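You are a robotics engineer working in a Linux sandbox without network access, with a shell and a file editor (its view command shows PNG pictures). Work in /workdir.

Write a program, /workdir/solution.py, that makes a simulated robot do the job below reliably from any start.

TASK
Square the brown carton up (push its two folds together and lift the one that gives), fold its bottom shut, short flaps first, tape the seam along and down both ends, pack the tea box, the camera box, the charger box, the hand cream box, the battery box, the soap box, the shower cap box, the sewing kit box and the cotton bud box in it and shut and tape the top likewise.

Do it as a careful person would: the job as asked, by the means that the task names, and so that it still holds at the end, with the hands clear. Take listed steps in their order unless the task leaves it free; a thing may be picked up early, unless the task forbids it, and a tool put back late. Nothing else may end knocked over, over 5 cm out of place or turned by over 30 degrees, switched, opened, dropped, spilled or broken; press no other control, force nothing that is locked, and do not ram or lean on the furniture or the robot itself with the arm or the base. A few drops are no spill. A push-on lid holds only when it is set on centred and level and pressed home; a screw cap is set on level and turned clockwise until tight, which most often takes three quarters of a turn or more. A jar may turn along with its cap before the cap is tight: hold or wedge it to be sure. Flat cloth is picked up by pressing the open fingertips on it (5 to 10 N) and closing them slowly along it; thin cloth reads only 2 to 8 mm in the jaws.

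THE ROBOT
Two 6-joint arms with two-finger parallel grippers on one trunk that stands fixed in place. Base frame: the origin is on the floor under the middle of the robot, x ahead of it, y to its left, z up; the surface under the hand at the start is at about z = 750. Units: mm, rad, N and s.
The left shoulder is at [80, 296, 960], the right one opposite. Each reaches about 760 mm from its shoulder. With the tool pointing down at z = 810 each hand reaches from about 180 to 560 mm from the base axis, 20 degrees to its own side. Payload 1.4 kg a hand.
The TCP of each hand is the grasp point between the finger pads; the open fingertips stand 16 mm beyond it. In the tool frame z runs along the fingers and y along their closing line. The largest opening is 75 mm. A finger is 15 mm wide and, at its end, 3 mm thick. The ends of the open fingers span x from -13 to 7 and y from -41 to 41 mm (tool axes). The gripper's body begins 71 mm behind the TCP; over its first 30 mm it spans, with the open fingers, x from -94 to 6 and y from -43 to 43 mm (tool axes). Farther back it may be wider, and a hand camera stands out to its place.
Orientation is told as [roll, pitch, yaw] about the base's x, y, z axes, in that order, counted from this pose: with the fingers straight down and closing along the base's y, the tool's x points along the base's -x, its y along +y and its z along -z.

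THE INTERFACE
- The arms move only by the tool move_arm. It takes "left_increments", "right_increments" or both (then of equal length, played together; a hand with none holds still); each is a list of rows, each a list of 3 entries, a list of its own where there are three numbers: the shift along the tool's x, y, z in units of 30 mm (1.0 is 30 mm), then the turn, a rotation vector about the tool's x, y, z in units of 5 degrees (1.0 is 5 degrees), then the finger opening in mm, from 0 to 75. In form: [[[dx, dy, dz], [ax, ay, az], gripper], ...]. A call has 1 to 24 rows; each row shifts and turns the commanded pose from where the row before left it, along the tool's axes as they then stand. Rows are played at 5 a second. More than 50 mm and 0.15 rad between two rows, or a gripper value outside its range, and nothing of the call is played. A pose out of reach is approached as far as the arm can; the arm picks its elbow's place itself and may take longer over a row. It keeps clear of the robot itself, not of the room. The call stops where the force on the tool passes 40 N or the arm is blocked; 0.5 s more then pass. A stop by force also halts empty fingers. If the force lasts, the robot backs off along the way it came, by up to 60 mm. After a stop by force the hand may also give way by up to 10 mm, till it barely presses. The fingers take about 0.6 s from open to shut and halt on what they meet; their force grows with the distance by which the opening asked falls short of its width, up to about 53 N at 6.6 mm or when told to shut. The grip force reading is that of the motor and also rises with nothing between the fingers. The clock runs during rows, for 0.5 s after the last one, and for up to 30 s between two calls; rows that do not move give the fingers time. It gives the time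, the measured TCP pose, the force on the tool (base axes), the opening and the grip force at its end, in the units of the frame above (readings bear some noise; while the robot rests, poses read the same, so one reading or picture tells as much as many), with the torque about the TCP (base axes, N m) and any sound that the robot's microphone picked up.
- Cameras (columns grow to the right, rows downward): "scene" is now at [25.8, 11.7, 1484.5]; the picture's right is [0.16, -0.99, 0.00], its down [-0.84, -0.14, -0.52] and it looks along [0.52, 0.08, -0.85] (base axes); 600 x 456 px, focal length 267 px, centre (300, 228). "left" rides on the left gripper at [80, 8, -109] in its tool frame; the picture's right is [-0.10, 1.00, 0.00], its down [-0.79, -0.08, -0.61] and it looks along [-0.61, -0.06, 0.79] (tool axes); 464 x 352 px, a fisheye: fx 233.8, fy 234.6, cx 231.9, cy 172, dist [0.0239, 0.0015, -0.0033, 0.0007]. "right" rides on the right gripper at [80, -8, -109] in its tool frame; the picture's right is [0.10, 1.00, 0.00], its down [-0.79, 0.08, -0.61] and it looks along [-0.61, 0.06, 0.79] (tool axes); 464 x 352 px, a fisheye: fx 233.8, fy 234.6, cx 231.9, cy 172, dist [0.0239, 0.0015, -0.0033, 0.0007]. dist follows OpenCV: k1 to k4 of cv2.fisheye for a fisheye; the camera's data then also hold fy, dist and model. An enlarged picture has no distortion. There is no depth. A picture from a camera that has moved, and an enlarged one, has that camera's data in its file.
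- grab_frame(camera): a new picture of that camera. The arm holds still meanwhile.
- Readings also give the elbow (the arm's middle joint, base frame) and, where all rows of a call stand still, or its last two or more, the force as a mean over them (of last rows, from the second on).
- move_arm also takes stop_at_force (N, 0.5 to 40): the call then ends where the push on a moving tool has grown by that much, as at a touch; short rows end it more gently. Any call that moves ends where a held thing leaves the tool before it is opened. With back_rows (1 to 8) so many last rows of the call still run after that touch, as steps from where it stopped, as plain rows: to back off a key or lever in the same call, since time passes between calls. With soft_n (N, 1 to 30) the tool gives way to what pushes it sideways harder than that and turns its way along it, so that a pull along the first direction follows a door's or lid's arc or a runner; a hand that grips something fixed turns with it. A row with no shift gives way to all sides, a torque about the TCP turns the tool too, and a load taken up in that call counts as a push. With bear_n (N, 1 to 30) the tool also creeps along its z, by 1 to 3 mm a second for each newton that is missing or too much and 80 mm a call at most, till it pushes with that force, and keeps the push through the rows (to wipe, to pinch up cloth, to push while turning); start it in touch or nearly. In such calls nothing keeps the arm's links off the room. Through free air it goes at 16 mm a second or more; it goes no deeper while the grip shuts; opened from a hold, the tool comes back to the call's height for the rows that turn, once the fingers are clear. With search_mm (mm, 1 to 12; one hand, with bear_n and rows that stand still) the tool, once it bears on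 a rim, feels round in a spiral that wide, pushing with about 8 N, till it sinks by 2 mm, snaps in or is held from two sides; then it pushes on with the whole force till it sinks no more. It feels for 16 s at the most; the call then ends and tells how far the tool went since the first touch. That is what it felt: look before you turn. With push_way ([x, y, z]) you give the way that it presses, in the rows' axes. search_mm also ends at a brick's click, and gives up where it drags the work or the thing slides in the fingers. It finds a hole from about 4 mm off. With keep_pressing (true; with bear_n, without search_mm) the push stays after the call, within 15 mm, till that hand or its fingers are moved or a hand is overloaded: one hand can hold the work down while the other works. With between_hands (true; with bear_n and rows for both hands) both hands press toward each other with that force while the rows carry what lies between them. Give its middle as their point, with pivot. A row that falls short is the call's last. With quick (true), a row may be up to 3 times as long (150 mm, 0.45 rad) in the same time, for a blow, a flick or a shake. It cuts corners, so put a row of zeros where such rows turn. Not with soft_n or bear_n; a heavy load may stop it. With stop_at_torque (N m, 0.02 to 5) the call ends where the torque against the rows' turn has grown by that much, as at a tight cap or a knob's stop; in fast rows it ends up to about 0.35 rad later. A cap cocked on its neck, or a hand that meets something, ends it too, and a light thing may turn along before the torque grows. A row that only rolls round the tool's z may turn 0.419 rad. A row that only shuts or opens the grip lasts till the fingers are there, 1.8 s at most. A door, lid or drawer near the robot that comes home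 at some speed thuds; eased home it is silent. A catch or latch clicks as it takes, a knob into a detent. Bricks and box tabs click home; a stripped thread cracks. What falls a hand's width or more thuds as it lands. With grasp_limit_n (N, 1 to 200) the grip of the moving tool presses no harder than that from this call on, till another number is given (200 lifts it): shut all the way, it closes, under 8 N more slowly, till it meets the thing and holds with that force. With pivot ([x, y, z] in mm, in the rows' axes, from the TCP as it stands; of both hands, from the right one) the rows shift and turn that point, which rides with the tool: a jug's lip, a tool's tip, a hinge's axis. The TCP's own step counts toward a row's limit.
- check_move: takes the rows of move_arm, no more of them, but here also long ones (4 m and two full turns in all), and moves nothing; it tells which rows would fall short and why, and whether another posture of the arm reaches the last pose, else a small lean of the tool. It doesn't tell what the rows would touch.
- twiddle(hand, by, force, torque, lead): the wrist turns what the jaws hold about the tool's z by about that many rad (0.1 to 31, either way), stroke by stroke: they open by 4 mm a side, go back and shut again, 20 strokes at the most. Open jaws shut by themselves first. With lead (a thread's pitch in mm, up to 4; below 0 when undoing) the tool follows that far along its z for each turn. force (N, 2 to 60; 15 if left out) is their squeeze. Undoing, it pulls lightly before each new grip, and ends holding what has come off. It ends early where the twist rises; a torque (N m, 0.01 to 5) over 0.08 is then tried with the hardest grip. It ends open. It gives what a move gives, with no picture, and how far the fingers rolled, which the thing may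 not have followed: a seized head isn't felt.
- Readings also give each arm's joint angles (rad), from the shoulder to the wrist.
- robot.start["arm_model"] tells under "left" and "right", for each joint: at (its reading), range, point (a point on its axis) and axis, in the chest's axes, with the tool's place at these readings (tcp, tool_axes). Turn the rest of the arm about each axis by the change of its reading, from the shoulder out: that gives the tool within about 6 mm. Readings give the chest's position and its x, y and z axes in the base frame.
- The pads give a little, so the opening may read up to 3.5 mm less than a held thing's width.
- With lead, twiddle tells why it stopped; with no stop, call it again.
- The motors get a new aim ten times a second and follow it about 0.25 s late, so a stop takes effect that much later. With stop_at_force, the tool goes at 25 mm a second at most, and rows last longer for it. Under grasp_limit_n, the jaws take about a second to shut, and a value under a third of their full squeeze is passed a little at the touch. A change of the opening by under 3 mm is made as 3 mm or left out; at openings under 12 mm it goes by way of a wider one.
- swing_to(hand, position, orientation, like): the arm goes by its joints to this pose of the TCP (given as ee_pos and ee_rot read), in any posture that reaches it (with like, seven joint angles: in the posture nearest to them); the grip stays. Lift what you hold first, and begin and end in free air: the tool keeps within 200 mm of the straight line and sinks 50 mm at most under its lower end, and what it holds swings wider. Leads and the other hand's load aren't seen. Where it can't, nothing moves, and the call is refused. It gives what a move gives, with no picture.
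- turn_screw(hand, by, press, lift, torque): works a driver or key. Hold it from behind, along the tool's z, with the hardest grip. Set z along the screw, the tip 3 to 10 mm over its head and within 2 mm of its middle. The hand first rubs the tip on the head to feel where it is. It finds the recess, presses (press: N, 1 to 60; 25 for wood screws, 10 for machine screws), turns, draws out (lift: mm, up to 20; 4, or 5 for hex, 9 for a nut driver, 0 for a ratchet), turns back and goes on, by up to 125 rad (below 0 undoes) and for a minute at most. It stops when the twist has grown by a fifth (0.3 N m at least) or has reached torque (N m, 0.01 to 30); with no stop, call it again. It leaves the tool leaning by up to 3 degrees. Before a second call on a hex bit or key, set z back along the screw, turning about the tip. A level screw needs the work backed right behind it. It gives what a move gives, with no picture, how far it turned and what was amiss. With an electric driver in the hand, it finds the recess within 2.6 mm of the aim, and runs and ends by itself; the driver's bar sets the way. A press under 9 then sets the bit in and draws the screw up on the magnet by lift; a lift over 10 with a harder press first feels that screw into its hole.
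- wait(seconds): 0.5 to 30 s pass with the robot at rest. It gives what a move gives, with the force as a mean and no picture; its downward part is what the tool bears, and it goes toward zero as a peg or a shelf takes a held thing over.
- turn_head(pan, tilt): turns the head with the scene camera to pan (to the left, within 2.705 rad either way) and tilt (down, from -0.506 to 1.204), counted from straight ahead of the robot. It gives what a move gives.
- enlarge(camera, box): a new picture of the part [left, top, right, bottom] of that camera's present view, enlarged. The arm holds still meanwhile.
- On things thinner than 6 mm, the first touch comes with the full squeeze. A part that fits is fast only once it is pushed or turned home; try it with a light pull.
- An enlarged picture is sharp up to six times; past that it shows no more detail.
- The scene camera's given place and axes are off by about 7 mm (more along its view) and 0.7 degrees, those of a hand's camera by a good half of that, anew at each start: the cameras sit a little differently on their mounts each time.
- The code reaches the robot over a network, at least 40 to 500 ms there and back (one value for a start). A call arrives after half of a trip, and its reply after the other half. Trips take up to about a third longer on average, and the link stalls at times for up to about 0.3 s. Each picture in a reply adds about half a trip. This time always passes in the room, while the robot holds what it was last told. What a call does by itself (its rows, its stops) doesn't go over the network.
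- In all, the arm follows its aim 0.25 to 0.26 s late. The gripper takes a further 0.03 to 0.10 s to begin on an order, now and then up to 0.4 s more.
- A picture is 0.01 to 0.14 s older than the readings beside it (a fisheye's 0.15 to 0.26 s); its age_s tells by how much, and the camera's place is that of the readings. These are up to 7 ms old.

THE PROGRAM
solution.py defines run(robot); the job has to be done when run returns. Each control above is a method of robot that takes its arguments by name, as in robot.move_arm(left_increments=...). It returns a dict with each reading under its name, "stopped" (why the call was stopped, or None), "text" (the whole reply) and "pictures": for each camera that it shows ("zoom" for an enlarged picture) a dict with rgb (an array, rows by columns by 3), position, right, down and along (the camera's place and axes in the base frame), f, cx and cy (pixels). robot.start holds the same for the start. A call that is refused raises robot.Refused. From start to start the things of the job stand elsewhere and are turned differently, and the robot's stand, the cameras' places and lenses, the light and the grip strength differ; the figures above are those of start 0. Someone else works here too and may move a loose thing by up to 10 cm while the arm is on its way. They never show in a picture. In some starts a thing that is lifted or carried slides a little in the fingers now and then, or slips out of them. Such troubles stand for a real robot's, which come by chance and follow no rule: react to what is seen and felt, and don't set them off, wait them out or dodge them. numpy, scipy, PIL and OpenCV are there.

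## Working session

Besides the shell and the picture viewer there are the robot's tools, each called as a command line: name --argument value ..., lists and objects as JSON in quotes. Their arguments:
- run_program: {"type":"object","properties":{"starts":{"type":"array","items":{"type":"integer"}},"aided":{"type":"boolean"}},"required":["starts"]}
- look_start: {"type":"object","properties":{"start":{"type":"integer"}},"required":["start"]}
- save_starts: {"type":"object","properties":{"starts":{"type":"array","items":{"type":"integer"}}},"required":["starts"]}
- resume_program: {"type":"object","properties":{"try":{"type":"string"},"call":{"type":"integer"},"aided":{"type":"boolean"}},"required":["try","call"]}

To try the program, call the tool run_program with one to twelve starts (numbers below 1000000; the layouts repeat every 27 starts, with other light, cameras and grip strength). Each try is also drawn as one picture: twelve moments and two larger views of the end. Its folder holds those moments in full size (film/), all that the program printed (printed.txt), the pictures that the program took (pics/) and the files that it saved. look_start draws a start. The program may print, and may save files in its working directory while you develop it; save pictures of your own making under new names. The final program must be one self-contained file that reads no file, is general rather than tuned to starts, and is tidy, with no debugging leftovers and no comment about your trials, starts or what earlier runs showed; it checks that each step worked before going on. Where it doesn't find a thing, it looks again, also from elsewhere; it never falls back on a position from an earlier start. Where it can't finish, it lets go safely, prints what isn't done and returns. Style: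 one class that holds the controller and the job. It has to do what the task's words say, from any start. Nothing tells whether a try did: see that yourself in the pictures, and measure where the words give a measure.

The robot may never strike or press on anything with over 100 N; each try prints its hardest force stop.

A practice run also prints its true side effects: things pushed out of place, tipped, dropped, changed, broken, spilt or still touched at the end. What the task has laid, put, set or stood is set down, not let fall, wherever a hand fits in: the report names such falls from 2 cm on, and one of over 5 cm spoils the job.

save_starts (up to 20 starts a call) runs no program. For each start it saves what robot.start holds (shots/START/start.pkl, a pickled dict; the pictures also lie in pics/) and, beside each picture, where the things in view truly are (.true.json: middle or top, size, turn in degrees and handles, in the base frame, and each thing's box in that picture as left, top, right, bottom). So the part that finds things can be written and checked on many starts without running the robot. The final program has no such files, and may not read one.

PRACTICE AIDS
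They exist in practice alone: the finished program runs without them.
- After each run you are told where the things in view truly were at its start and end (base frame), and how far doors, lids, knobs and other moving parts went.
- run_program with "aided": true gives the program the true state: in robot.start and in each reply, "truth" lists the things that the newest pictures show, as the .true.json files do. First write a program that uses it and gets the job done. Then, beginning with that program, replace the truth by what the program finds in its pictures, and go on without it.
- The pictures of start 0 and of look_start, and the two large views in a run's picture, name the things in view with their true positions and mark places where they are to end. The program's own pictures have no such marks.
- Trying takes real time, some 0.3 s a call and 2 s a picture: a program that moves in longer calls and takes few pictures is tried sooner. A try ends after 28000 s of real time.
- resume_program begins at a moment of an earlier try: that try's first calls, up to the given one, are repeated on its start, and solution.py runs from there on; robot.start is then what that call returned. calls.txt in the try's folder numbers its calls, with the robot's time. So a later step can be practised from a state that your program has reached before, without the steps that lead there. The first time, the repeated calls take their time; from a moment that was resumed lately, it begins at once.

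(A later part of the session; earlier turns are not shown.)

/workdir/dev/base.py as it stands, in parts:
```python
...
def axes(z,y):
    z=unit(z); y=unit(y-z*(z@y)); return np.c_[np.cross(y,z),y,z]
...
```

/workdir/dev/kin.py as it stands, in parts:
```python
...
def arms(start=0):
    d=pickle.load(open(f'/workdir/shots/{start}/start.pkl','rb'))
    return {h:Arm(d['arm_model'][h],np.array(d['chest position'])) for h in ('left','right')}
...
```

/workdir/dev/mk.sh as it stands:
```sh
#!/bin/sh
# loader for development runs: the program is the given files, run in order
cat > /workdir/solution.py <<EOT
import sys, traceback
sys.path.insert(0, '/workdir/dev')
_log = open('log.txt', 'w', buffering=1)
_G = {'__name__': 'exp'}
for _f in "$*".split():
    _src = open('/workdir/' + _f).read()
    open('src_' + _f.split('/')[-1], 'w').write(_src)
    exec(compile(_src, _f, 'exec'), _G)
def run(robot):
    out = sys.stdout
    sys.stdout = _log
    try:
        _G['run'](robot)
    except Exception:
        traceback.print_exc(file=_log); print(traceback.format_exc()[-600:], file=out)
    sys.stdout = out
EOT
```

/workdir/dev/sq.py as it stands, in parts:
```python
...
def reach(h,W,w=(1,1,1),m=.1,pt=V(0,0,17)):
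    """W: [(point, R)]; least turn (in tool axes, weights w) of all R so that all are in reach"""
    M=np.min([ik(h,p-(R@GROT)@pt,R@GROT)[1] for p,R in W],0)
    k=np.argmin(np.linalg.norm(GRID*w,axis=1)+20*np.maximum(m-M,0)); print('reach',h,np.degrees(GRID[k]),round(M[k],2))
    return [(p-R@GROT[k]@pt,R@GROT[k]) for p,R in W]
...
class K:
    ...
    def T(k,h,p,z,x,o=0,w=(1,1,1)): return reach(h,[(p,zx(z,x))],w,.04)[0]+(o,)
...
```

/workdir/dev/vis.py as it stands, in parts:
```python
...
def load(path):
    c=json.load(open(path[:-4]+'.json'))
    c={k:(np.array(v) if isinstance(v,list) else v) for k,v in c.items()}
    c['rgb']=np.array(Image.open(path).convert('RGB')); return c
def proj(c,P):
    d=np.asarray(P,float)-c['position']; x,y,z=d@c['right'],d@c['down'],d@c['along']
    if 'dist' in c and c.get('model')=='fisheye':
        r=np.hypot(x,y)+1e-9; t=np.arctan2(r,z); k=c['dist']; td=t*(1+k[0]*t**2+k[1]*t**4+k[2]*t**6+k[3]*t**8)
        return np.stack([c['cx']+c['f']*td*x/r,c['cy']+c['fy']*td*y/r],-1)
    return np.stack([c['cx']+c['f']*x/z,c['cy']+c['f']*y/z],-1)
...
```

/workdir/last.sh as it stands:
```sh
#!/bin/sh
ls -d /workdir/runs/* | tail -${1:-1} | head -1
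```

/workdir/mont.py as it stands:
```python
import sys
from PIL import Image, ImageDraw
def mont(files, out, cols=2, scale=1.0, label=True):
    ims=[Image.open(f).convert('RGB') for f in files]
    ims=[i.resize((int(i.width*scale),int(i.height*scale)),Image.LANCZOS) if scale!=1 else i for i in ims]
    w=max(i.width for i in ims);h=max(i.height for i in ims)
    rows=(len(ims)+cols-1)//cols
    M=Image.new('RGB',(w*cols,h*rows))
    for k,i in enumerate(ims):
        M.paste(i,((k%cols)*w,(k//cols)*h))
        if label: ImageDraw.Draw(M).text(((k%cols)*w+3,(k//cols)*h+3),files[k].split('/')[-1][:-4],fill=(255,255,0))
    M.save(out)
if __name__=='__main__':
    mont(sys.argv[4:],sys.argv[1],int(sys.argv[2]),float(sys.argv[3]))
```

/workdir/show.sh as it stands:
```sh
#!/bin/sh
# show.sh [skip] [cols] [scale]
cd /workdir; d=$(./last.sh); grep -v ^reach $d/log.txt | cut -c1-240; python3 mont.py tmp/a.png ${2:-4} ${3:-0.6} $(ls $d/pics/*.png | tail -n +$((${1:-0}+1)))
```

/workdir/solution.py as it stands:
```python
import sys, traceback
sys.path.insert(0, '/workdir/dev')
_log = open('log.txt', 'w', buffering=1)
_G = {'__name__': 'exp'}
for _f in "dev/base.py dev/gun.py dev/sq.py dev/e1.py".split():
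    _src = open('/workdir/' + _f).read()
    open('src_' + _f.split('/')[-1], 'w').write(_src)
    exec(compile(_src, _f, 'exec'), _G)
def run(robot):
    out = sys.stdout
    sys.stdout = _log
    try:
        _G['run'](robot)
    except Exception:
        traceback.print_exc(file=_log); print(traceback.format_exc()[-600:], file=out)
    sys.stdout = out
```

```bash
mkdir -p /workdir/src && cd /workdir && cat > src/a_head.py <<'E'
"""Square up a flat carton, tape its bottom, pack nine boxes in it and tape its top."""
import cv2
import numpy as np
from scipy.optimize import least_squares
from scipy.spatial.transform import Rotation

LEFT, RIGHT = HANDS = ('left', 'right')
SIDE = {LEFT: 1, RIGHT: -1}
X, Y, Z = np.eye(3)
ZERO = np.zeros(3)

# The arms: link lengths, joint ranges, joint stiffness (N mm per rad) and frictional lag (rad).
UPPER, FORE, CRANK = 264.0, np.hypot(245, 60), np.arctan2(60, 245)
LOW = np.array([-2.58, -1.536, 0.035, -1.536, 0.035, -2.059])
HIGH = np.array([3.02, 2.059, 3.054, 1.536, 3.107, 2.059])
STIFFNESS = np.array([80, 80, 80, 10, 10, 10]) * 1000.0
LAG = np.radians([0.25, 0.66, 0.6, 0.55, 0.45, 0.43])
TIP = np.array([0, 0, 17.0])


def vec(*parts):
    return np.array(parts, float)


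def unit(v):
    return v / np.linalg.norm(v, axis=-1, keepdims=True)


def norm(v):
    return np.linalg.norm(v, axis=-1)


def sin(degrees):
    return np.sin(np.radians(degrees))


def cos(degrees):
    return np.cos(np.radians(degrees))


def heading(degrees):
    return vec(cos(degrees), sin(degrees), 0)


def bearing(v):
    return np.degrees(np.arctan2(v[1], v[0]))


def wrap(degrees, period=360):
    return (degrees + period / 2) % period - period / 2


def turn(axis, degrees):
    return Rotation.from_rotvec(np.multiply.outer(np.radians(degrees), axis)).as_matrix()


def rotvec(R):
    return Rotation.from_matrix(R).as_rotvec()


def tool_axes(fingers, camera):
    """Tool axes from the way the fingers point and the side that the hand camera is on."""
    z = unit(fingers)
    x = unit(camera - z * (z @ camera))
    return np.c_[x, np.cross(z, x), z]


def arm_base(hand):
    return vec(60.2, 300 * SIDE[hand], 960.1)


def forward(hand, q):
    """Joint angles to TCP and tool axes."""
    q = np.moveaxis(np.asarray(q, float), -1, 0)
    side = SIDE[hand]
    swing, fore, pitch = -side * q[0], q[1] + q[2] - CRANK, q[1] + q[2] + q[3] - np.pi / 2
    out = 20 + UPPER * np.sin(q[1]) + FORE * np.sin(fore) + 74 * np.cos(pitch)
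    up = UPPER * np.cos(q[1]) + FORE * np.cos(fore) - 74 * np.sin(pitch)
    wrist = Rotation.from_euler('ZYZ', np.stack([swing, pitch, side * (q[4] - np.pi / 2)], -1)).as_matrix()
    R = wrist @ np.c_[-Z, Y, X] @ turn(Z, -side * np.degrees(q[5]))
    centre = arm_base(hand) + np.stack([out * np.cos(swing), out * np.sin(swing), up], -1)
    return centre + R @ vec(44, 0, 166.3), R


def inverse(hand, p, R):
    """TCP and tool axes to joint angles, with the margin to the nearest limit (below 0: out of reach)."""
    side = SIDE[hand]
    w = p - R @ vec(44, 0, 166.3) - arm_base(hand)
    swing = np.arctan2(w[..., 1], w[..., 0])
    c, s = np.cos(swing), np.sin(swing)
    (xr, xt, xz), (zr, zt, zz) = [(a[..., 0] * c + a[..., 1] * s, a[..., 1] * c - a[..., 0] * s, a[..., 2])
                                  for a in (R[..., 0], R[..., 2])]
    yaw, pitch = np.arcsin(np.clip(zt, -1, 1)), np.arctan2(-zz, zr)
    roll = np.arctan2(xt * np.cos(yaw) - (xr * np.cos(pitch) - xz * np.sin(pitch)) * np.sin(yaw),
                      -xr * np.sin(pitch) - xz * np.cos(pitch))
    out = np.hypot(w[..., 0], w[..., 1]) - 20 - 74 * np.cos(pitch)
    up = w[..., 2] + 74 * np.sin(pitch)
    span = np.hypot(out, up)
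    bend = np.arccos(np.clip((span ** 2 - UPPER ** 2 - FORE ** 2) / (2 * UPPER * FORE), -1, 1))
    shoulder = np.arctan2(out, up) - np.arctan2(FORE * np.sin(bend), UPPER + FORE * np.cos(bend))
    wrist = (pitch - shoulder - bend - CRANK + 1.5 * np.pi) % (2 * np.pi) - np.pi
    q = np.stack([-side * swing, shoulder, bend + CRANK, wrist, np.pi / 2 + side * yaw, -side * roll], -1)
    return q, np.minimum(np.minimum(q - LOW, HIGH - q).min(-1), (UPPER + FORE - span) / 100)


def give(hand, q, force, point):
    """How far the soft joints must be sent beyond q for the tool to exert a force at a point of it."""
    p, R = forward(hand, q[:, None] + np.r_[np.zeros((1, 6)), np.eye(6)] * 1e-4)
    at = p + R @ point
    return ((at[:, 1:] - at[:, :1]) * force[..., None, :]).sum(-1) / 1e-4 / STIFFNESS


_STEPS = np.arange(-72, 73, 6.0)
LEANS = np.stack(np.meshgrid(_STEPS, _STEPS, _STEPS), -1).reshape(-1, 3)
LEANS = LEANS[norm(LEANS) < 75]
LEAN_AXES = Rotation.from_rotvec(LEANS, degrees=True).as_matrix()


def within_reach(hand, points, R, cost=(1, 1, 1), margin=0.06):
    """R, turned as little as lets the fingertips reach all the points (cost weighs the tool's axes)."""
    points = np.reshape(points, (-1, 1, 3))
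    if inverse(hand, points[:, 0] - R @ TIP, np.broadcast_to(R, (len(points), 3, 3)))[1].min() >= margin:
        return R
    options = R @ LEAN_AXES
    room = inverse(hand, points - options @ TIP, options[None])[1].min(0)
    return options[np.argmin(norm(LEANS * cost) + 2000 * np.maximum(margin - room, 0))]


def way(p=None, R=None, grip=None, force=ZERO):
    """A waypoint of the TCP; None keeps what was. force is what the tool is to exert there."""
    return p, R, grip, force


def tip_way(p, R, grip=None, force=ZERO):
    return p - R @ TIP, R, grip, force


E
cat > src/b_motion.py <<'E'
class Packer:
    """The controller and the job. A step that cannot be done raises RuntimeError."""

    def __init__(self, robot):
        self.robot = robot
        self.reading = robot.start
        self.sounds = []
        self.offset = {hand: np.zeros(6) for hand in HANDS}
        self.trim = {hand: np.zeros(6) for hand in HANDS}
        self.drift = {hand: np.zeros(6) for hand in HANDS}
        self.contact = {hand: TIP for hand in HANDS}
        self.load = {hand: (0.0, ZERO) for hand in HANDS}
        self.sent = {hand: self.read_pose(hand) for hand in HANDS}
        self.want = {hand: way(*self.pose(hand), min(75.0, self.opening(hand))) for hand in HANDS}

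    # ---------------------------------------------------------------- readings

    def call(self, control, **arguments):
        reply = getattr(self.robot, control)(**arguments)
        if 'left_ee_pos' in reply:
            self.reading = reply
        self.sounds += [line for line in reply['text'].split('\n') if line.startswith('heard')]
        return reply

    def read_pose(self, hand):
        R = Rotation.from_euler('xyz', self.reading[hand + '_ee_rot']).as_matrix() @ np.diag([-1.0, 1, -1])
        return vec(*self.reading[hand + '_ee_pos']), R

    def joints(self, hand):
        return inverse(hand, *self.read_pose(hand))[0] + self.offset[hand]

    def pose(self, hand):
        return forward(hand, self.joints(hand))

    def opening(self, hand):
        return self.reading[hand + '_opening']

    # ---------------------------------------------------------------- motion

    def filled(self, hand, path):
        ways = [self.want[hand]]
        for step in path if isinstance(path, list) else [path]:
            ways.append(tuple(old if new is None else new for old, new in zip(ways[-1], step)))
        return ways

    def move(self, step=30, by_joints=False, fragile=False, **paths):
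        """Takes the hands through their waypoints together; returns why it stopped short, or None."""
        ways = {hand: self.filled(hand, path) for hand, path in paths.items()}
        rows = {hand: [] for hand in ways}
        for i in range(1, max(map(len, ways.values()))):
            legs = {hand: (w[min(i - 1, len(w) - 1)], w[min(i, len(w) - 1)]) for hand, w in ways.items()}
            count = 1
            for hand, (a, b) in legs.items():
                p, R = forward(hand, self.leg(hand, a, b, 16, by_joints))
                angle = norm(rotvec(R[1:] @ R[:-1].transpose(0, 2, 1))).max()
                count = max(count, 16 * norm(np.diff(p, axis=0)).max() / step, 16 * angle / min(0.13, step / 130),
                            norm(b[3] - a[3]) / 4, 4 * (abs(b[2] - a[2]) > 2))
            count = int(np.ceil(count - 0.01))
            for hand, (a, b) in legs.items():
                q = self.leg(hand, a, b, count, by_joints)
                rows[hand] += [(q[k], b[2], a[3] + (b[3] - a[3]) * k / count) for k in range(1, count + 1)]
        return self.play(rows, fragile)

    def swing(self, step=42, **paths):
        return self.move(step, by_joints=True, **paths)

    @staticmethod
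    def leg(hand, a, b, count, by_joints):
        share = np.linspace(0, 1, count + 1)[:, None]
        if by_joints:
            q, margin = inverse(hand, np.array([a[0], b[0]]), np.array([a[1], b[1]]))
            q = q[0] + share * (q[1] - q[0])
        else:
            R = a[1] @ Rotation.from_rotvec(share * rotvec(a[1].T @ b[1])).as_matrix()
            q, margin = inverse(hand, a[0] + share * (b[0] - a[0]), R)
        if margin[1:].min() < min(margin[0], 0) - 0.06:
            raise RuntimeError(f'the {hand} hand cannot reach {np.round(b[0])}')
        return np.clip(q, LOW, HIGH)

    def aims(self, hand, rows):
        """The poses to command for rows of (joints, grip, force), allowing for softness and friction."""
        q = np.array([row[0] for row in rows])
        weight, centre = self.load[hand]
        extra = give(hand, q, np.array([row[2] for row in rows]), self.contact[hand])
        extra += give(hand, q, weight * Z, centre) + self.trim[hand] - self.offset[hand]
        last = inverse(hand, *self.want[hand][:2])[0]
        for i, now in enumerate(q):
            self.drift[hand] = np.clip(self.drift[hand] + (now - last) / 0.003, -1, 1)
            extra[i] += LAG * self.drift[hand]
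            last = now
        return list(zip(*forward(hand, np.clip(q + extra, LOW + 0.003, HIGH - 0.003))))

    def play(self, rows, fragile=False, **options):
        """Sends rows to the arms. After a harmless stop it goes on; with fragile it ends there."""
        total = len(next(iter(rows.values())))
        done = stops = 0
        while done < total:
            part = {hand: rows[hand][done:done + 20] for hand in rows}
            count = min(20, total - done)
            aims = {hand: self.aims(hand, part[hand]) for hand in part}
            steps, source = self.increments(aims, part)
            for first in range(0, len(source), 24):
                reply = self.call('move_arm', **{hand + '_increments': steps[hand][first:first + 24]
                                                 for hand in part}, **options)
                if reply['stopped']:
                    row = int(reply['stopped'].split('row ')[1].split()[0]) if 'row ' in reply['stopped'] else 1
                    count = source[min(first + row, len(source)) - 1] + 1
                    break
            for hand in part:
                q, grip, force = part[hand][count - 1]
                self.want[hand] = (*forward(hand, q), grip, force)
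                self.sent[hand] = aims[hand][count - 1]
            done += count
            if reply['stopped']:
                stops += 1
                self.sent = {hand: self.read_pose(hand) for hand in HANDS}
                if fragile or stops > 3 or 'left the tool' not in reply['stopped']:
                    for hand in rows:
                        self.want[hand] = way(*self.pose(hand), self.want[hand][2])
                    idle = {hand: way(force=self.want[hand][3]) for hand in HANDS if hand not in rows}
                    if any(norm(held[3]) for held in idle.values()):
                        self.move(**idle)
                    return reply['stopped']
                for hand in HANDS:
                    rows.setdefault(hand, [(inverse(hand, *self.want[hand][:2])[0], *self.want[hand][2:])] * total)
                done = min(done, total - 1)
        return None

    def increments(self, aims, rows):
        """Commanded poses as rows of move_arm, split where too long, and the pose that each row leads to."""
        steps, source, last = {hand: [] for hand in aims}, [], dict(self.sent)
        for i in range(len(next(iter(aims.values())))):
            gaps = {hand: (aims[hand][i][0] - last[hand][0], rotvec(last[hand][1].T @ aims[hand][i][1]))
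                    for hand in aims}
            count = int(max(max(norm(shift) / 49, norm(spin) / 0.148) for shift, spin in gaps.values())) + 1
            source += [i] * count
            for hand, (shift, spin) in gaps.items():
                for k in range(count):
                    R = last[hand][1] @ Rotation.from_rotvec(spin * k / count).as_matrix()
                    steps[hand].append([(R.T @ shift / count / 30).tolist(),
                                        (np.degrees(spin) / count / 5).tolist(), float(rows[hand][i][1])])
                last[hand] = aims[hand][i]
        return steps, source

    def settle(self, hand, tolerance=3.0):
        """Trims the command of a hand in free air until it reads where it is wanted."""
        for _ in range(3):
            p, R = self.pose(hand)
            if norm(p + R @ self.contact[hand] - self.want[hand][0] - self.want[hand][1] @ self.contact[hand]) < tolerance:
                return
            miss = inverse(hand, *self.want[hand][:2])[0] - self.joints(hand)
            self.trim[hand] = np.clip(self.trim[hand] + 0.9 * miss, -0.08, 0.08)
            self.move(**{hand: way()})

    def shifted(self, hand, shift, grip=None):
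        return way(self.want[hand][0] + shift, None, grip)

E
cat > dev/d.py <<'E'
import pickle, glob, time, os
np.set_printoptions(precision=1,suppress=True,linewidth=200)
class Dev(Packer):
    def __init__(s,robot,resume=None,old=None):
        s.T={}; s.n=0; s.cam=None
        Packer.__init__(s,robot)
        s.note(robot.start)
        if resume:
            s.__dict__.update(pickle.load(open(glob.glob(f'/workdir/runs/{resume[0]:03d}_*{resume[2] if len(resume)>2 else ""}/ck_{resume[1]}.pkl')[0],'rb')))
        if old:
            cmd,grip,mem,s.n,s.T=pickle.load(open(glob.glob(f'/workdir/runs/{old[0]:03d}_*/ck_{old[1]}.pkl')[0],'rb')); s.cam=mem.get('cam')
            s.sent={h:tuple(cmd[h][:2]) for h in HANDS}; s.want={h:way(*cmd[h][:2],grip[h]) for h in HANDS}
    def note(s,r):
        for t in r.get('truth') or []: s.T[t['name']]=t
        if 'scene' in r.get('pictures',{}): s.cam={k:v for k,v in r['pictures']['scene'].items() if k!='rgb'}
    def call(s,c,**a):
        r=Packer.call(s,c,**a); s.n+=1; s.note(r)
        if r.get('stopped'): print('STOP',s.n,r['stopped'][:110])
        for l in r['text'].split('\n'):
            if not l.startswith(('t:','left_','right_','chest','head pan','heard','left joints','right joints','stopped')) and c=='move_arm' and l.strip(): print('TEXT',s.n,l[:200])
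        return r
    def ck(s,tag=''):
        pickle.dump({k:v for k,v in s.__dict__.items() if k not in('robot','reading')},open(f'ck_{s.n}.pkl','wb')); print('--ck',s.n,tag,'t',s.reading['t'])
    def show(s,*hs,tag=''):
        for h in hs or HANDS:
            p,R=s.pose(h); c,C=s.want[h][:2]
            print(f"{tag} {h[0]} p={p} err={p-c} {np.degrees(rotvec(R@C.T))} F={s.reading[h+'_wrist_force']} op={s.opening(h)}")
    def pic(s,c='scene'): return s.call('grab_frame',camera=c)['pictures'][c]
    def zo(s,P,w=130):
        from vis import proj
        if s.cam is None: s.pic()
        u=np.clip(proj(s.cam,P),[w,w*.76],[600-w,456-w*.76]); s.T={k:v for k,v in s.T.items() if 'carton' not in k}
        s.call('enlarge',camera='scene',box=[int(b) for b in(u[0]-w,u[1]-w*.76,u[0]+w,u[1]+w*.76)]); s.ang()
    def ang(s):
        print('   ',{''.join(w[0] for w in n.replace('brown carton ','').replace('back','Back').split()):round(t['now']) for n,t in sorted(s.T.items()) if 'now' in t}, [s.T['brown carton'][k] for k in('centre','yaw','tilt')] if 'brown carton' in s.T else None,[x[7:] for x in s.sounds]); s.sounds=[]
E
cat > dev/e1.py <<'E'
def run(robot):
    s=Dev(robot,old=(25,33))
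    def pin(h,E,yaw,phi,rel,hh,grip=None,out=0,dz=0,sh=90,L=250):
        v0=heading(yaw); u=np.cross(v0,Z); v=v0*cos(phi)-Z*sin(phi); w=v0*sin(phi)+Z*cos(phi); t=u*cos(sh)+w*sin(sh)
        z=v*cos(rel)-t*sin(rel)
        return way(vec(*E,753+dz)-SIDE[h]*u*118+t*hh-v*L-z*out,tool_axes(z,-t),grip)
    two=lambda *a,**k:{h:pin(h,*a,**k) for h in HANDS}
    def seq(L): return {h:[w[h] for w in L] for h in HANDS}
    C=vec(420,-100,880)
    E=(606,-95)
    s.swing(**two(E,0,0,60,80,50,out=110,sh=77)); s.show()
    s.move(**seq([two(E,0,0,38,75,out=50,sh=77),two(E,0,0,35,75,sh=77)])); s.show(); s.pic('left'); s.pic('right')
    s.move(left=way(grip=0),right=way(grip=0)); s.show(); s.zo(C,150); s.ck()
    s.move(15,**seq([two((590,-95),0,10,35,75,sh=88,dz=8),two((530,-90),0,28,35,75,dz=8),two((460,-85),0,45,35,75,dz=0)])); s.show(); s.zo(C,150); s.ck()
    E=(460,-85)
    for h in HANDS:
        s.move(**{h:[way(grip=24),pin(h,E,0,45,-18,100),way(grip=0)]}); s.show(h); s.zo(C,150)
    s.ck()
    s.move(15,**seq([two((410,-100),4,62,-18,100,dz=8),two((350,-115),8,80,-18,100,dz=8),two((335,-125),10,90,-18,100,dz=0)])); s.show(); s.zo(C,150); s.ck()
    s.move(**seq([{h:way(grip=24) for h in HANDS},two((335,-125),10,90,-18,100,out=60)])); s.zo(C,150); s.ck()
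E
cat > dry.py <<'E'
"""kinematic dry run of the loader's files (no physics): finds unreachable poses"""
import sys,os,re,pickle,numpy as np
sys.path.insert(0,'/workdir/dev'); os.makedirs('/workdir/tmp/dry',exist_ok=True); os.chdir('/workdir/tmp/dry')
G={'__name__':'exp'}
os.system('cd /workdir; cat src/*.py > tmp/all.py')
for f in re.search(r'in "(.*)"\.split',open('/workdir/solution.py').read()).group(1).split(): exec(compile(open('/workdir/'+f).read(),f,'exec'),G)
class R:
    start=pickle.load(open(f'/workdir/shots/{sys.argv[1] if len(sys.argv)>1 else 1}/start.pkl','rb'))
    def __getattr__(s,n): return lambda **k: dict(s.start,stopped=None,text='',truth=[],pictures=dict(s.start['pictures'],zoom=s.start['pictures']['scene']))
D=G['Dev']; rp=D.read_pose; D.read_pose=lambda s,h: s.sent[h] if hasattr(s,'sent') else rp(s,h)
D.show=D.ang=D.ck=D.settle=lambda *a,**k:None
G['run'](R()); print('dry ok')
E
dev/mk.sh tmp/all.py dev/d.py dev/e1.py; python3 dry.py
```

```text
Traceback (most recent call last):
  File "/workdir/dry.py", line 12, in <module>
    G['run'](R()); print('dry ok')
    ~~~~~~~~^^^^^
  File "dev/e1.py", line 11, in run
    s.swing(**two(E,0,0,60,80,50,out=110,sh=77)); s.show()
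    ~~~~~~~^^^^^^^^^^^^^^^^^^^^^^^^^^^^^^^^^^^^^
  File "tmp/all.py", line 202, in swing
    return self.move(step, by_joints=True, **paths)
           ~~~~~~~~~^^^^^^^^^^^^^^^^^^^^^^^^^^^^^^^
  File "tmp/all.py", line 199, in move
    return self.play(rows, fragile)
           ~~~~~~~~~^^^^^^^^^^^^^^^
  File "tmp/all.py", line 237, in play
    aims = {hand: self.aims(hand, part[hand]) for hand in part}
                  ~~~~~~~~~^^^^^^^^^^^^^^^^^^
  File "tmp/all.py", line 221, in aims
    extra = give(hand, q, np.array([row[2] for row in rows]), self.contact[hand])
  File "tmp/all.py", line 108, in give
    p, R = forward(hand, q[:, None] + np.r_[np.zeros((1, 6)), np.eye(6)] * 1e-4)
           ~~~~~~~^^^^^^^^^^^^^^^^^^^^^^^^^^^^^^^^^^^^^^^^^^^^^^^^^^^^^^^^^^^^^^
  File "tmp/all.py", line 79, in forward
    wrist = Rotation.from_euler('ZYZ', np.stack([swing, pitch, side * (q[4] - np.pi / 2)], -1)).as_matrix()
            ~~~~~~~~~~~~~~~~~~~^^^^^^^^^^^^^^^^^^^^^^^^^^^^^^^^^^^^^^^^^^^^^^^^^^^^^^^^^^^^^^^^
  File "scipy/spatial/transform/_rotation.pyx", line 1428, in scipy.spatial.transform._rotation.Rotation.from_euler
  File "scipy/spatial/transform/_rotation.pyx", line 541, in scipy.spatial.transform._rotation._format_angles
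ValueError: Expected `angles` to be at most 2-dimensional with width equal to number of axes specified, got (10, 7, 3) for shape
```

```bash
cd /workdir && python3 - <<'E'
s=open('src/a_head.py').read()
s=s.replace("""    return Rotation.from_rotvec(np.multiply.outer(np.radians(degrees), axis)).as_matrix()
""","""    cross = np.cross(np.eye(3), axis)
    return np.eye(3) + np.multiply.outer(sin(degrees), cross) + np.multiply.outer(1 - cos(degrees), cross @ cross)
""")
s=s.replace("""    wrist = Rotation.from_euler('ZYZ', np.stack([swing, pitch, side * (q[4] - np.pi / 2)], -1)).as_matrix()
""","""    wrist = turn(Z, np.degrees(swing)) @ turn(Y, np.degrees(pitch)) @ turn(Z, side * (np.degrees(q[4]) - 90))
""")
open('src/a_head.py','w').write(s)
exec(s)
q=np.array([.3,.5,1.5,.4,1.2,.7]); print(inverse('left',*forward('left',q)),inverse('right',*forward('right',q)), turn(Z,90)@X)
E
python3 dry.py
```

```text
(array([0.3, 0.5, 1.5, 0.4, 1.2, 0.7]), np.float64(0.9902035197898925)) (array([0.3, 0.5, 1.5, 0.4, 1.2, 0.7]), np.float64(0.9902035197898925)) [1.11022302e-16 1.00000000e+00 0.00000000e+00]Traceback (most recent call last):
  File "/workdir/dry.py", line 12, in <module>
    G['run'](R()); print('dry ok')
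    ~~~~~~~~^^^^^
  File "dev/e1.py", line 20, in run
    s.move(**seq([{h:way(grip=24) for h in HANDS},two((335,-125),10,90,-18,100,out=60)])); s.zo(C,150); s.ck()
    ~~~~~~^^^^^^^^^^^^^^^^^^^^^^^^^^^^^^^^^^^^^^^^^^^^^^^^^^^^^^^^^^^^^^^^^^^^^^^^^^^^^^^
  File "tmp/all.py", line 192, in move
    p, R = forward(hand, self.leg(hand, a, b, 16, by_joints))
                         ~~~~~~~~^^^^^^^^^^^^^^^^^^^^^^^^^^^
  File "tmp/all.py", line 215, in leg
    raise RuntimeError(f'the {hand} hand cannot reach {np.round(b[0])}')
RuntimeError: the left hand cannot reach [ 395.    5. 1060.]
```

resume_program --try "runs/025_start1" --call 33 --aided true

```text
start 1: the program ran to its end; ended at 75 s after 14 calls; force stops 1, the hardest at 40 N; side effects: none; picture: runs/059_start1/film.png
truly, at the start (base frame, mm): brown carton middle [470.0, -60.0, 752.0], turned -90.0 degrees; tea box middle [409.0, 318.0, 773.0], turned -147.0 degrees; brown carton inside top [425.0, -60.0, 838.0], turned -90.0 degrees; camera box middle [517.0, 304.0, 772.0], turned 94.0 degrees; charger box middle [616.0, 211.0, 767.0], turned -134.0 degrees; hand cream box middle [540.0, 130.0, 768.0], turned -87.0 degrees; battery box middle [711.0, -104.0, 764.0], turned -3.0 degrees; soap box middle [449.0, 214.0, 762.0], turned 11.0 degrees; shower cap box middle [713.0, 95.0, 762.0], turned -14.0 degrees; sewing kit box middle [340.0, 221.0, 760.0], turned 140.0 degrees; cotton bud box middle [660.0, -239.0, 761.0], turned 65.0 degrees; blue tape gun middle [488.0, -461.0, 779.0], turned 2.0 degrees; brown carton back bottom flap middle [376.0, -230.0, 762.0], turned to 0.0 degrees (shut 90.0, open 0.0); brown carton left bottom flap middle [380.0, -25.0, 759.0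], turned to 0.0 degrees (shut 90.0, open 0.0); brown carton left wall middle [470.0, -25.0, 759.0], turned to 2.0 degrees (shut 90.0, open 0.0); brown carton front bottom flap middle [376.0, -60.0, 752.0], turned to 0.0 degrees (shut 90.0, open 0.0)
truly, at the end (base frame, mm): brown carton middle [470.0, -95.0, 752.0], turned -90.0 degrees; tea box middle [409.0, 318.0, 773.0], turned -147.0 degrees; brown carton inside top [426.0, -96.0, 838.0], turned -90.0 degrees; camera box middle [517.0, 304.0, 772.0], turned 94.0 degrees; charger box middle [616.0, 211.0, 767.0], turned -134.0 degrees; hand cream box middle [540.0, 130.0, 768.0], turned -87.0 degrees; battery box middle [711.0, -104.0, 764.0], turned -3.0 degrees; soap box middle [449.0, 214.0, 762.0], turned 11.0 degrees; shower cap box middle [713.0, 95.0, 762.0], turned -14.0 degrees; sewing kit box middle [340.0, 221.0, 760.0], turned 140.0 degrees; cotton bud box middle [660.0, -239.0, 761.0], turned 65.0 degrees; brown carton back bottom flap middle [377.0, -157.0, 914.0], turned to 0.1 degrees (shut 90.0, open 0.0); brown carton back wall middle [471.0, -156.0, 914.0], turned to 111.0 degrees (shut 90.0, open 0.0); brown carton right bottom flap middle [382.0, -248.0, 832.0], turned to -0.0 degrees (shut 90.0, open 0.0); brown carton back top flap middle [565.0, -155.0, 914.0], turned to 0.0 degrees (shut 90.0, open 0.0); brown carton right wall middle [472.0, -248.0, 832.0], turned to 69.0 degrees (shut 90.0, open 0.0)
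truly, parts that move: brown carton back bottom flap turns from 90 (shut) to 0 (open) degrees: 0 at the start, 0 to 0.1 on the way, 0.1 at the end; brown carton left bottom flap turns from 90 (shut) to 0 (open) degrees: 0 at the start, 0 to 0.4 on the way, 0.4 at the end; brown carton left wall turns from 90 (shut) to 0 (open) degrees: 2 at the start, 2 to 135 on the way, 69 at the end; brown carton front bottom flap turns from 90 (shut) to 0 (open) degrees: 0 at the start, 0 to 0.2 on the way, 0.2 at the end; brown carton left top flap turns from 90 (shut) to 0 (open) degrees: 0 at the start, 0 to 0 on the way, 0 at the end; brown carton back wall turns from 90 (shut) to 0 (open) degrees: 178 at the start, 45 to 178 on the way, 111 at the end; brown carton back top flap turns from 90 (shut) to 0 (open) degrees: 0 at the start, 0 to 0 on the way, 0 at the end; brown carton right wall turns from 90 (shut) to 0 (open) degrees: 76.7 at the start, 69 to 76.7 on the way, 69 at the end
Traceback (most recent call last):
  File "solution.py", line 13, in run
    _G['run'](robot)
    ~~~~~~~~~^^^^^^^
  File "dev/e1.py", line 20, in run
  File "tmp/all.py", line 192, in move
  File "tmp/all.py", line 215, in leg
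RuntimeError: the left hand cannot reach [ 395.    5. 1060.]
```

```bash
cd /workdir && ./show.sh 3 4 0.7
```

```text
TEXT 34 stops so far: 1, the hardest at 40 N
 l p=[301.  -18.3 919.7] err=[ 0.  -1.9 -4.1] [ 0.   0.3 -0.5] F=[-1.0, 4.6, -1.7] op=50.4
 r p=[ 299.4 -250.7  924.2] err=[-1.6  1.7  0.4] [ 0.4 -0.2 -0. ] F=[2.9, -1.4, 2.2] op=49.6
TEXT 35 left hand out of reach, approached as far as the arm can: row 3 (row 3: the arm would meet the robot's body; short by 8.0 mm and 0.035 rad)
TEXT 35 right hand out of reach, approached as far as the arm can: row 3 (row 3: the arm would meet the robot's body; short by 9.0 mm and 0.035 rad)
TEXT 35 stops so far: 1, the hardest at 40 N
 l p=[313.4  -1.2 856. ] err=[-42.6  -7.3  29.9] [0.8 5.9 1.3] F=[1.1, -4.8, 0.8] op=50.4
 r p=[ 312.8 -236.4  863.4] err=[-43.2  -6.5  37.3] [0.5 5.4 1.2] F=[0.4, -1.0, 2.8] op=49.6
TEXT 38 stops so far: 1, the hardest at 40 N
 l p=[313.3  -0.6 856.6] err=[-42.7  -6.7  30.5] [0.5 5.7 0.9] F=[0.0, -1.9, -0.4] op=0.0
 r p=[ 311.8 -236.9  862. ] err=[-44.2  -7.   35.9] [0.5 5.4 1.2] F=[-0.6, 0.1, 1.2] op=0.0
    {'Bbf': 0, 'fbf': 0, 'lbf': 0, 'rbf': 0, 'rw': 69} [[470.0, -95.0, 752.0], -90.0, 0] []
--ck 39  t 59.8
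TEXT 40 left hand out of reach, approached as far as the arm can: row 12 (row 12: joint 4 at its end (1 is at the shoulder); short by 4.0 mm and 0.017 rad)
TEXT 40 stops so far: 1, the hardest at 40 N
 l p=[ 306.1   20.5 1020.9] err=[-30.2 -12.5  38.1] [-0.5  3.2  0.8] F=[-2.1, 2.3, -2.2] op=0.0
 r p=[ 302.6 -212.9 1015.8] err=[-33.7  -9.9  33. ] [0.2 6.4 1.4] F=[-3.5, -0.6, -2.5] op=0.0
    {'Bbf': 0, 'Bw': 111, 'lbf': 0, 'rbf': 0, 'rw': 69} [[470.0, -95.0, 752.0], -90.0, 0] []
--ck 41  t 63.0
TEXT 42 stops so far: 1, the hardest at 40 N
 l p=[ 324.8   20.3 1037.4] err=[-29.1 -12.7  36.9] [-0.5  3.2  0.7] F=[2.1, -3.2, 0.3] op=0.0
    {'Bbf': 0, 'Bw': 111, 'lbf': 0, 'rbf': 0, 'rw': 69} [[470.0, -95.0, 752.0], -90.0, 0] []
TEXT 44 stops so far: 1, the hardest at 40 N
 r p=[ 320.9 -212.1 1035.6] err=[-33.   -9.1  35.1] [0.  5.9 1.5] F=[1.5, 0.3, 2.2] op=0.0
    {'Bbf': 0, 'Bw': 111, 'lbf': 0, 'rbf': 0, 'rw': 69} [[470.0, -95.0, 752.0], -90.0, 0] []
--ck 45  t 72.3
TEXT 46 left hand out of reach, approached as far as the arm can: row 8 (row 8: joint 4 at its end (1 is at the shoulder); short by 5.0 mm and 0.035 rad)
TEXT 46 stops so far: 1, the hardest at 40 N
 l p=[ 361.8    1.2 1055.4] err=[-51.2  -7.4  52.4] [ 0.7 -7.4 -1.3] F=[-2.8, 2.3, -2.5] op=0.0
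 r p=[ 402.9 -230.2 1040.5] err=[-51.1  -6.4  37.5] [ 1.1 -0.4  0. ] F=[-2.7, 0.1, -0.7] op=0.0
    {'Bbf': 0, 'Btf': 0, 'Bw': 111, 'rbf': 0, 'rw': 69} [[470.0, -95.0, 752.0], -90.0, 0] []
--ck 47  t 74.7
Traceback (most recent call last):
  File "solution.py", line 13, in run
    _G['run'](robot)
    ~~~~~~~~~^^^^^^^
  File "dev/e1.py", line 20, in run
  File "tmp/all.py", line 192, in move
  File "tmp/all.py", line 215, in leg
RuntimeError: the left hand cannot reach [ 395.    5. 1060.]
```

View /workdir/tmp/a.png

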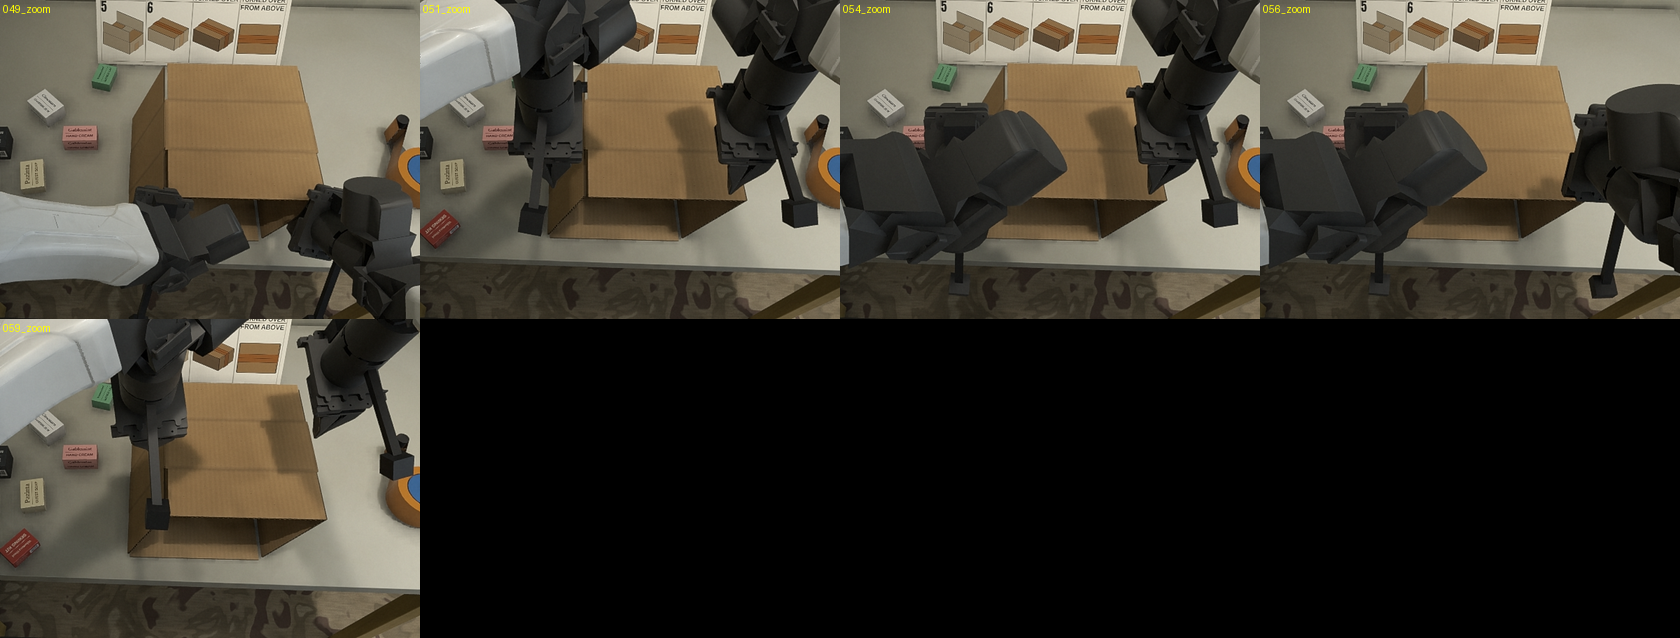

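```bash
cd /workdir
python3 - <<'E'
s=open('src/b_motion.py').read()
a=s.index("    def play(self"); b=s.index("    def increments")
s=s[:a]+'''    def play(self, rows, fragile=False):
        """Sends rows to the arms. It goes on after harmless stops; with fragile, a lost grip ends it."""
        total = len(next(iter(rows.values())))
        done = stops = 0
        while done < total:
            part = {hand: rows[hand][done:done + 20] for hand in rows}
            aims = {hand: self.aims(hand, part[hand]) for hand in part}
            steps, source = self.increments(aims, part)
            for first in range(0, len(source), 24):
                reply = self.call('move_arm', **{hand + '_increments': steps[hand][first:first + 24] for hand in part})
                short = re.findall(r'(left|right) hand out of reach.*?row (\\d+).*?short by ([\\d.]+) mm', reply['text'])
                halt = re.search(r'row (\\d+)', reply['stopped'] or '')
                row = int(halt[1]) if halt else int(short[0][1]) if short else 24
                last = source[min(first + row, len(source)) - 1]
                if short or reply['stopped']:
                    break
            for hand in part:
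                q, grip, force = part[hand][last]
                self.want[hand] = (*forward(hand, q), grip, force)
                self.sent[hand] = aims[hand][last]
            done += last + 1
            if reply['stopped']:
                stops += 1
                self.sent = {hand: self.read_pose(hand) for hand in HANDS}
                if fragile or stops > 3 or 'left the tool' not in reply['stopped']:
                    return self.halt(rows, reply['stopped'])
                for hand in HANDS:
                    rows.setdefault(hand, [(inverse(hand, *self.want[hand][:2])[0], *self.want[hand][2:])] * total)
                done = min(done, total - 1)
            elif short:
                for hand, _, _ in short:
                    extra = inverse(hand, *self.sent[hand])[0] - part[hand][last][0]
                    self.sent[hand] = forward(hand, self.joints(hand) + extra)
                if max(float(gap) for _, _, gap in short) > 25:
                    return self.halt(rows, 'a hand could not get there')
        return None

    def halt(self, moving, reason):
        for hand in moving:
            self.want[hand] = way(*self.pose(hand), self.want[hand][2])
        pressing = {hand: way(force=self.want[hand][3]) for hand in HANDS if norm(self.want[hand][3])}
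        if pressing:
            self.move(**pressing)
        return reason

'''+s[b:]
open('src/b_motion.py','w').write(s)
s=open('src/a_head.py').read().replace('import cv2\n','import re\n\nimport cv2\n'); open('src/a_head.py','w').write(s)
s=open('dev/d.py').read().replace("'stopped'))","'stopped','stops so'))"); open('dev/d.py','w').write(s)
E
cat > dev/e1.py <<'E'
def run(robot):
    s=Dev(robot); h=RIGHT
    s.swing(left=way(vec(200,450,1050),tool_axes(-Z,-X),0),right=way(vec(400,-200,1000),tool_axes(-Z+.3*X,-X),0))
    def ok(p,R):
        p0,R0=s.sent[h]; mid=(p+vec(90,0,40))
        rows=[[(R0.T@(mid-p0)/30).tolist(),(np.degrees(rotvec(R0.T@R))/5).tolist(),0.],[(R.T@(p-mid)/30).tolist(),[0,0,0],0.]]
        t=robot.check_move(right_increments=rows)['text']; return t
    for y,z,pitch in ((-100,800,35),(-100,900,35),(-100,1000,35),(-220,800,35),(0,800,35),(0,900,10),(100,900,10),(-100,800,60),(-100,950,60),(-100,800,90),(-100,950,90),(0,1050,45)):
        R=tool_axes(X*cos(pitch)-Z*sin(pitch),-X-Z); lo,hi=100,420
        for _ in range(6):
            x=(lo+hi)/2; t=ok(vec(x,y,z),R)
            if 'short' in t or 'not' in t: lo=x; why=t
            else: hi=x
        print(y,z,pitch,'xmin',hi,'wrist',vec(hi,y,z)-R@vec(44,0,166.3),why[:130].replace('\n','|'))
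    print(t)
    for o,l,F in((0,0,8),(60,0,8),(0,30,8),(60,-15,8)):
        R=tool_axes(-Z*cos(l)+X*sin(l),-X); s.zo(vec(450,-150,750),150)
        c=vec(*s.T['brown carton']['centre']) if 'brown carton' in s.T else vec(470,-60,752); p=c+vec(-20,-85,12)
        s.move(right=tip_way(p+30*Z,R,o)); s.move(10,right=tip_way(p,R,o,-F*Z)); s.move(10,right=tip_way(p-40*X*(1 if o==0 else -1),R,o,-F*Z-X*3*(1 if o==0 else -1))); s.show(h); s.move(right=s.shifted(h,60*Z))
    s.zo(vec(450,-150,750),150)
E
python3 dry.py | tail -1
```

```text
Traceback (most recent call last):
  File "/workdir/dry.py", line 12, in <module>
    G['run'](R()); print('dry ok')
    ~~~~~~~~^^^^^
  File "dev/e1.py", line 3, in run
    s.swing(left=way(vec(200,450,1050),tool_axes(-Z,-X),0),right=way(vec(400,-200,1000),tool_axes(-Z+.3*X,-X),0))
    ~~~~~~~^^^^^^^^^^^^^^^^^^^^^^^^^^^^^^^^^^^^^^^^^^^^^^^^^^^^^^^^^^^^^^^^^^^^^^^^^^^^^^^^^^^^^^^^^^^^^^^^^^^^^^
  File "tmp/all.py", line 205, in swing
    return self.move(step, by_joints=True, **paths)
           ~~~~~~~~~^^^^^^^^^^^^^^^^^^^^^^^^^^^^^^^
  File "tmp/all.py", line 194, in move
    p, R = forward(hand, self.leg(hand, a, b, 16, by_joints))
                         ~~~~~~~~^^^^^^^^^^^^^^^^^^^^^^^^^^^
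  File "tmp/all.py", line 217, in leg
    raise RuntimeError(f'the {hand} hand cannot reach {np.round(b[0])}')
RuntimeError: the left hand cannot reach [ 200.  450. 1050.]
```

run_program --starts '[1]' --aided true

```text
start 1: the program ran to its end; ended at 0 s after 0 calls; force stops 0; side effects: none; picture: runs/060_start1/film.png
truly, at the start (base frame, mm): brown carton middle [470.0, -60.0, 752.0], turned -90.0 degrees; tea box middle [409.0, 318.0, 773.0], turned -147.0 degrees; brown carton inside top [425.0, -60.0, 838.0], turned -90.0 degrees; camera box middle [517.0, 304.0, 772.0], turned 94.0 degrees; charger box middle [616.0, 211.0, 767.0], turned -134.0 degrees; hand cream box middle [540.0, 130.0, 768.0], turned -87.0 degrees; battery box middle [711.0, -104.0, 764.0], turned -3.0 degrees; soap box middle [449.0, 214.0, 762.0], turned 11.0 degrees; shower cap box middle [713.0, 95.0, 762.0], turned -14.0 degrees; sewing kit box middle [340.0, 221.0, 760.0], turned 140.0 degrees; cotton bud box middle [660.0, -239.0, 761.0], turned 65.0 degrees; blue tape gun middle [488.0, -461.0, 779.0], turned 2.0 degrees; brown carton back bottom flap middle [376.0, -230.0, 762.0], turned to 0.0 degrees (shut 90.0, open 0.0); brown carton left bottom flap middle [380.0, -25.0, 759.0], turned to 0.0 degrees (shut 90.0, open 0.0); brown carton left wall middle [470.0, -25.0, 759.0], turned to 2.0 degrees (shut 90.0, open 0.0); brown carton front bottom flap middle [376.0, -60.0, 752.0], turned to 0.0 degrees (shut 90.0, open 0.0)
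truly, at the end (base frame, mm): brown carton middle [470.0, -60.0, 752.0], turned -90.0 degrees; tea box middle [409.0, 318.0, 773.0], turned -147.0 degrees; brown carton inside top [425.0, -60.0, 838.0], turned -90.0 degrees; camera box middle [517.0, 304.0, 772.0], turned 94.0 degrees; charger box middle [616.0, 211.0, 767.0], turned -134.0 degrees; hand cream box middle [540.0, 130.0, 768.0], turned -87.0 degrees; battery box middle [711.0, -104.0, 764.0], turned -3.0 degrees; soap box middle [449.0, 214.0, 762.0], turned 11.0 degrees; shower cap box middle [713.0, 95.0, 762.0], turned -14.0 degrees; sewing kit box middle [340.0, 221.0, 760.0], turned 140.0 degrees; cotton bud box middle [660.0, -239.0, 761.0], turned 65.0 degrees; blue tape gun middle [488.0, -461.0, 779.0], turned 2.0 degrees; brown carton back bottom flap middle [376.0, -230.0, 762.0], turned to 0.0 degrees (shut 90.0, open 0.0); brown carton left bottom flap middle [380.0, -25.0, 759.0], turned to 0.0 degrees (shut 90.0, open 0.0); brown carton left wall middle [470.0, -25.0, 759.0], turned to 2.0 degrees (shut 90.0, open 0.0); brown carton front bottom flap middle [376.0, -60.0, 752.0], turned to 0.0 degrees (shut 90.0, open 0.0)
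truly, parts that move: brown carton back bottom flap turns from 90 (shut) to 0 (open) degrees: 0 at the start, 0 to 0 on the way, 0 at the end; brown carton left bottom flap turns from 90 (shut) to 0 (open) degrees: 0 at the start, 0 to 0 on the way, 0 at the end; brown carton left wall turns from 90 (shut) to 0 (open) degrees: 2 at the start, 2 to 2 on the way, 2 at the end; brown carton front bottom flap turns from 90 (shut) to 0 (open) degrees: 0 at the start, 0 to 0 on the way, 0 at the end
Traceback (most recent call last):
  File "solution.py", line 13, in run
    _G['run'](robot)
    ~~~~~~~~~^^^^^^^
  File "dev/e1.py", line 3, in run
  File "tmp/all.py", line 205, in swing
  File "tmp/all.py", line 194, in move
  File "tmp/all.py", line 217, in leg
RuntimeError: the left hand cannot reach [ 200.  450. 1050.]
```

```bash
cd /workdir && cat $(./last.sh)/log.txt | cut -c1-260
```

```text
Traceback (most recent call last):
  File "solution.py", line 13, in run
    _G['run'](robot)
    ~~~~~~~~~^^^^^^^
  File "dev/e1.py", line 3, in run
  File "tmp/all.py", line 205, in swing
  File "tmp/all.py", line 194, in move
  File "tmp/all.py", line 217, in leg
RuntimeError: the left hand cannot reach [ 200.  450. 1050.]
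```

```bash
cd /workdir && sed -i 's/left=way(vec(200,450,1050),tool_axes(-Z,-X),0),//' dev/e1.py && python3 dry.py 2>&1| tail -2
```

```text
                                                                    ^^^
UnboundLocalError: cannot access local variable 'why' where it is not associated with a value
```

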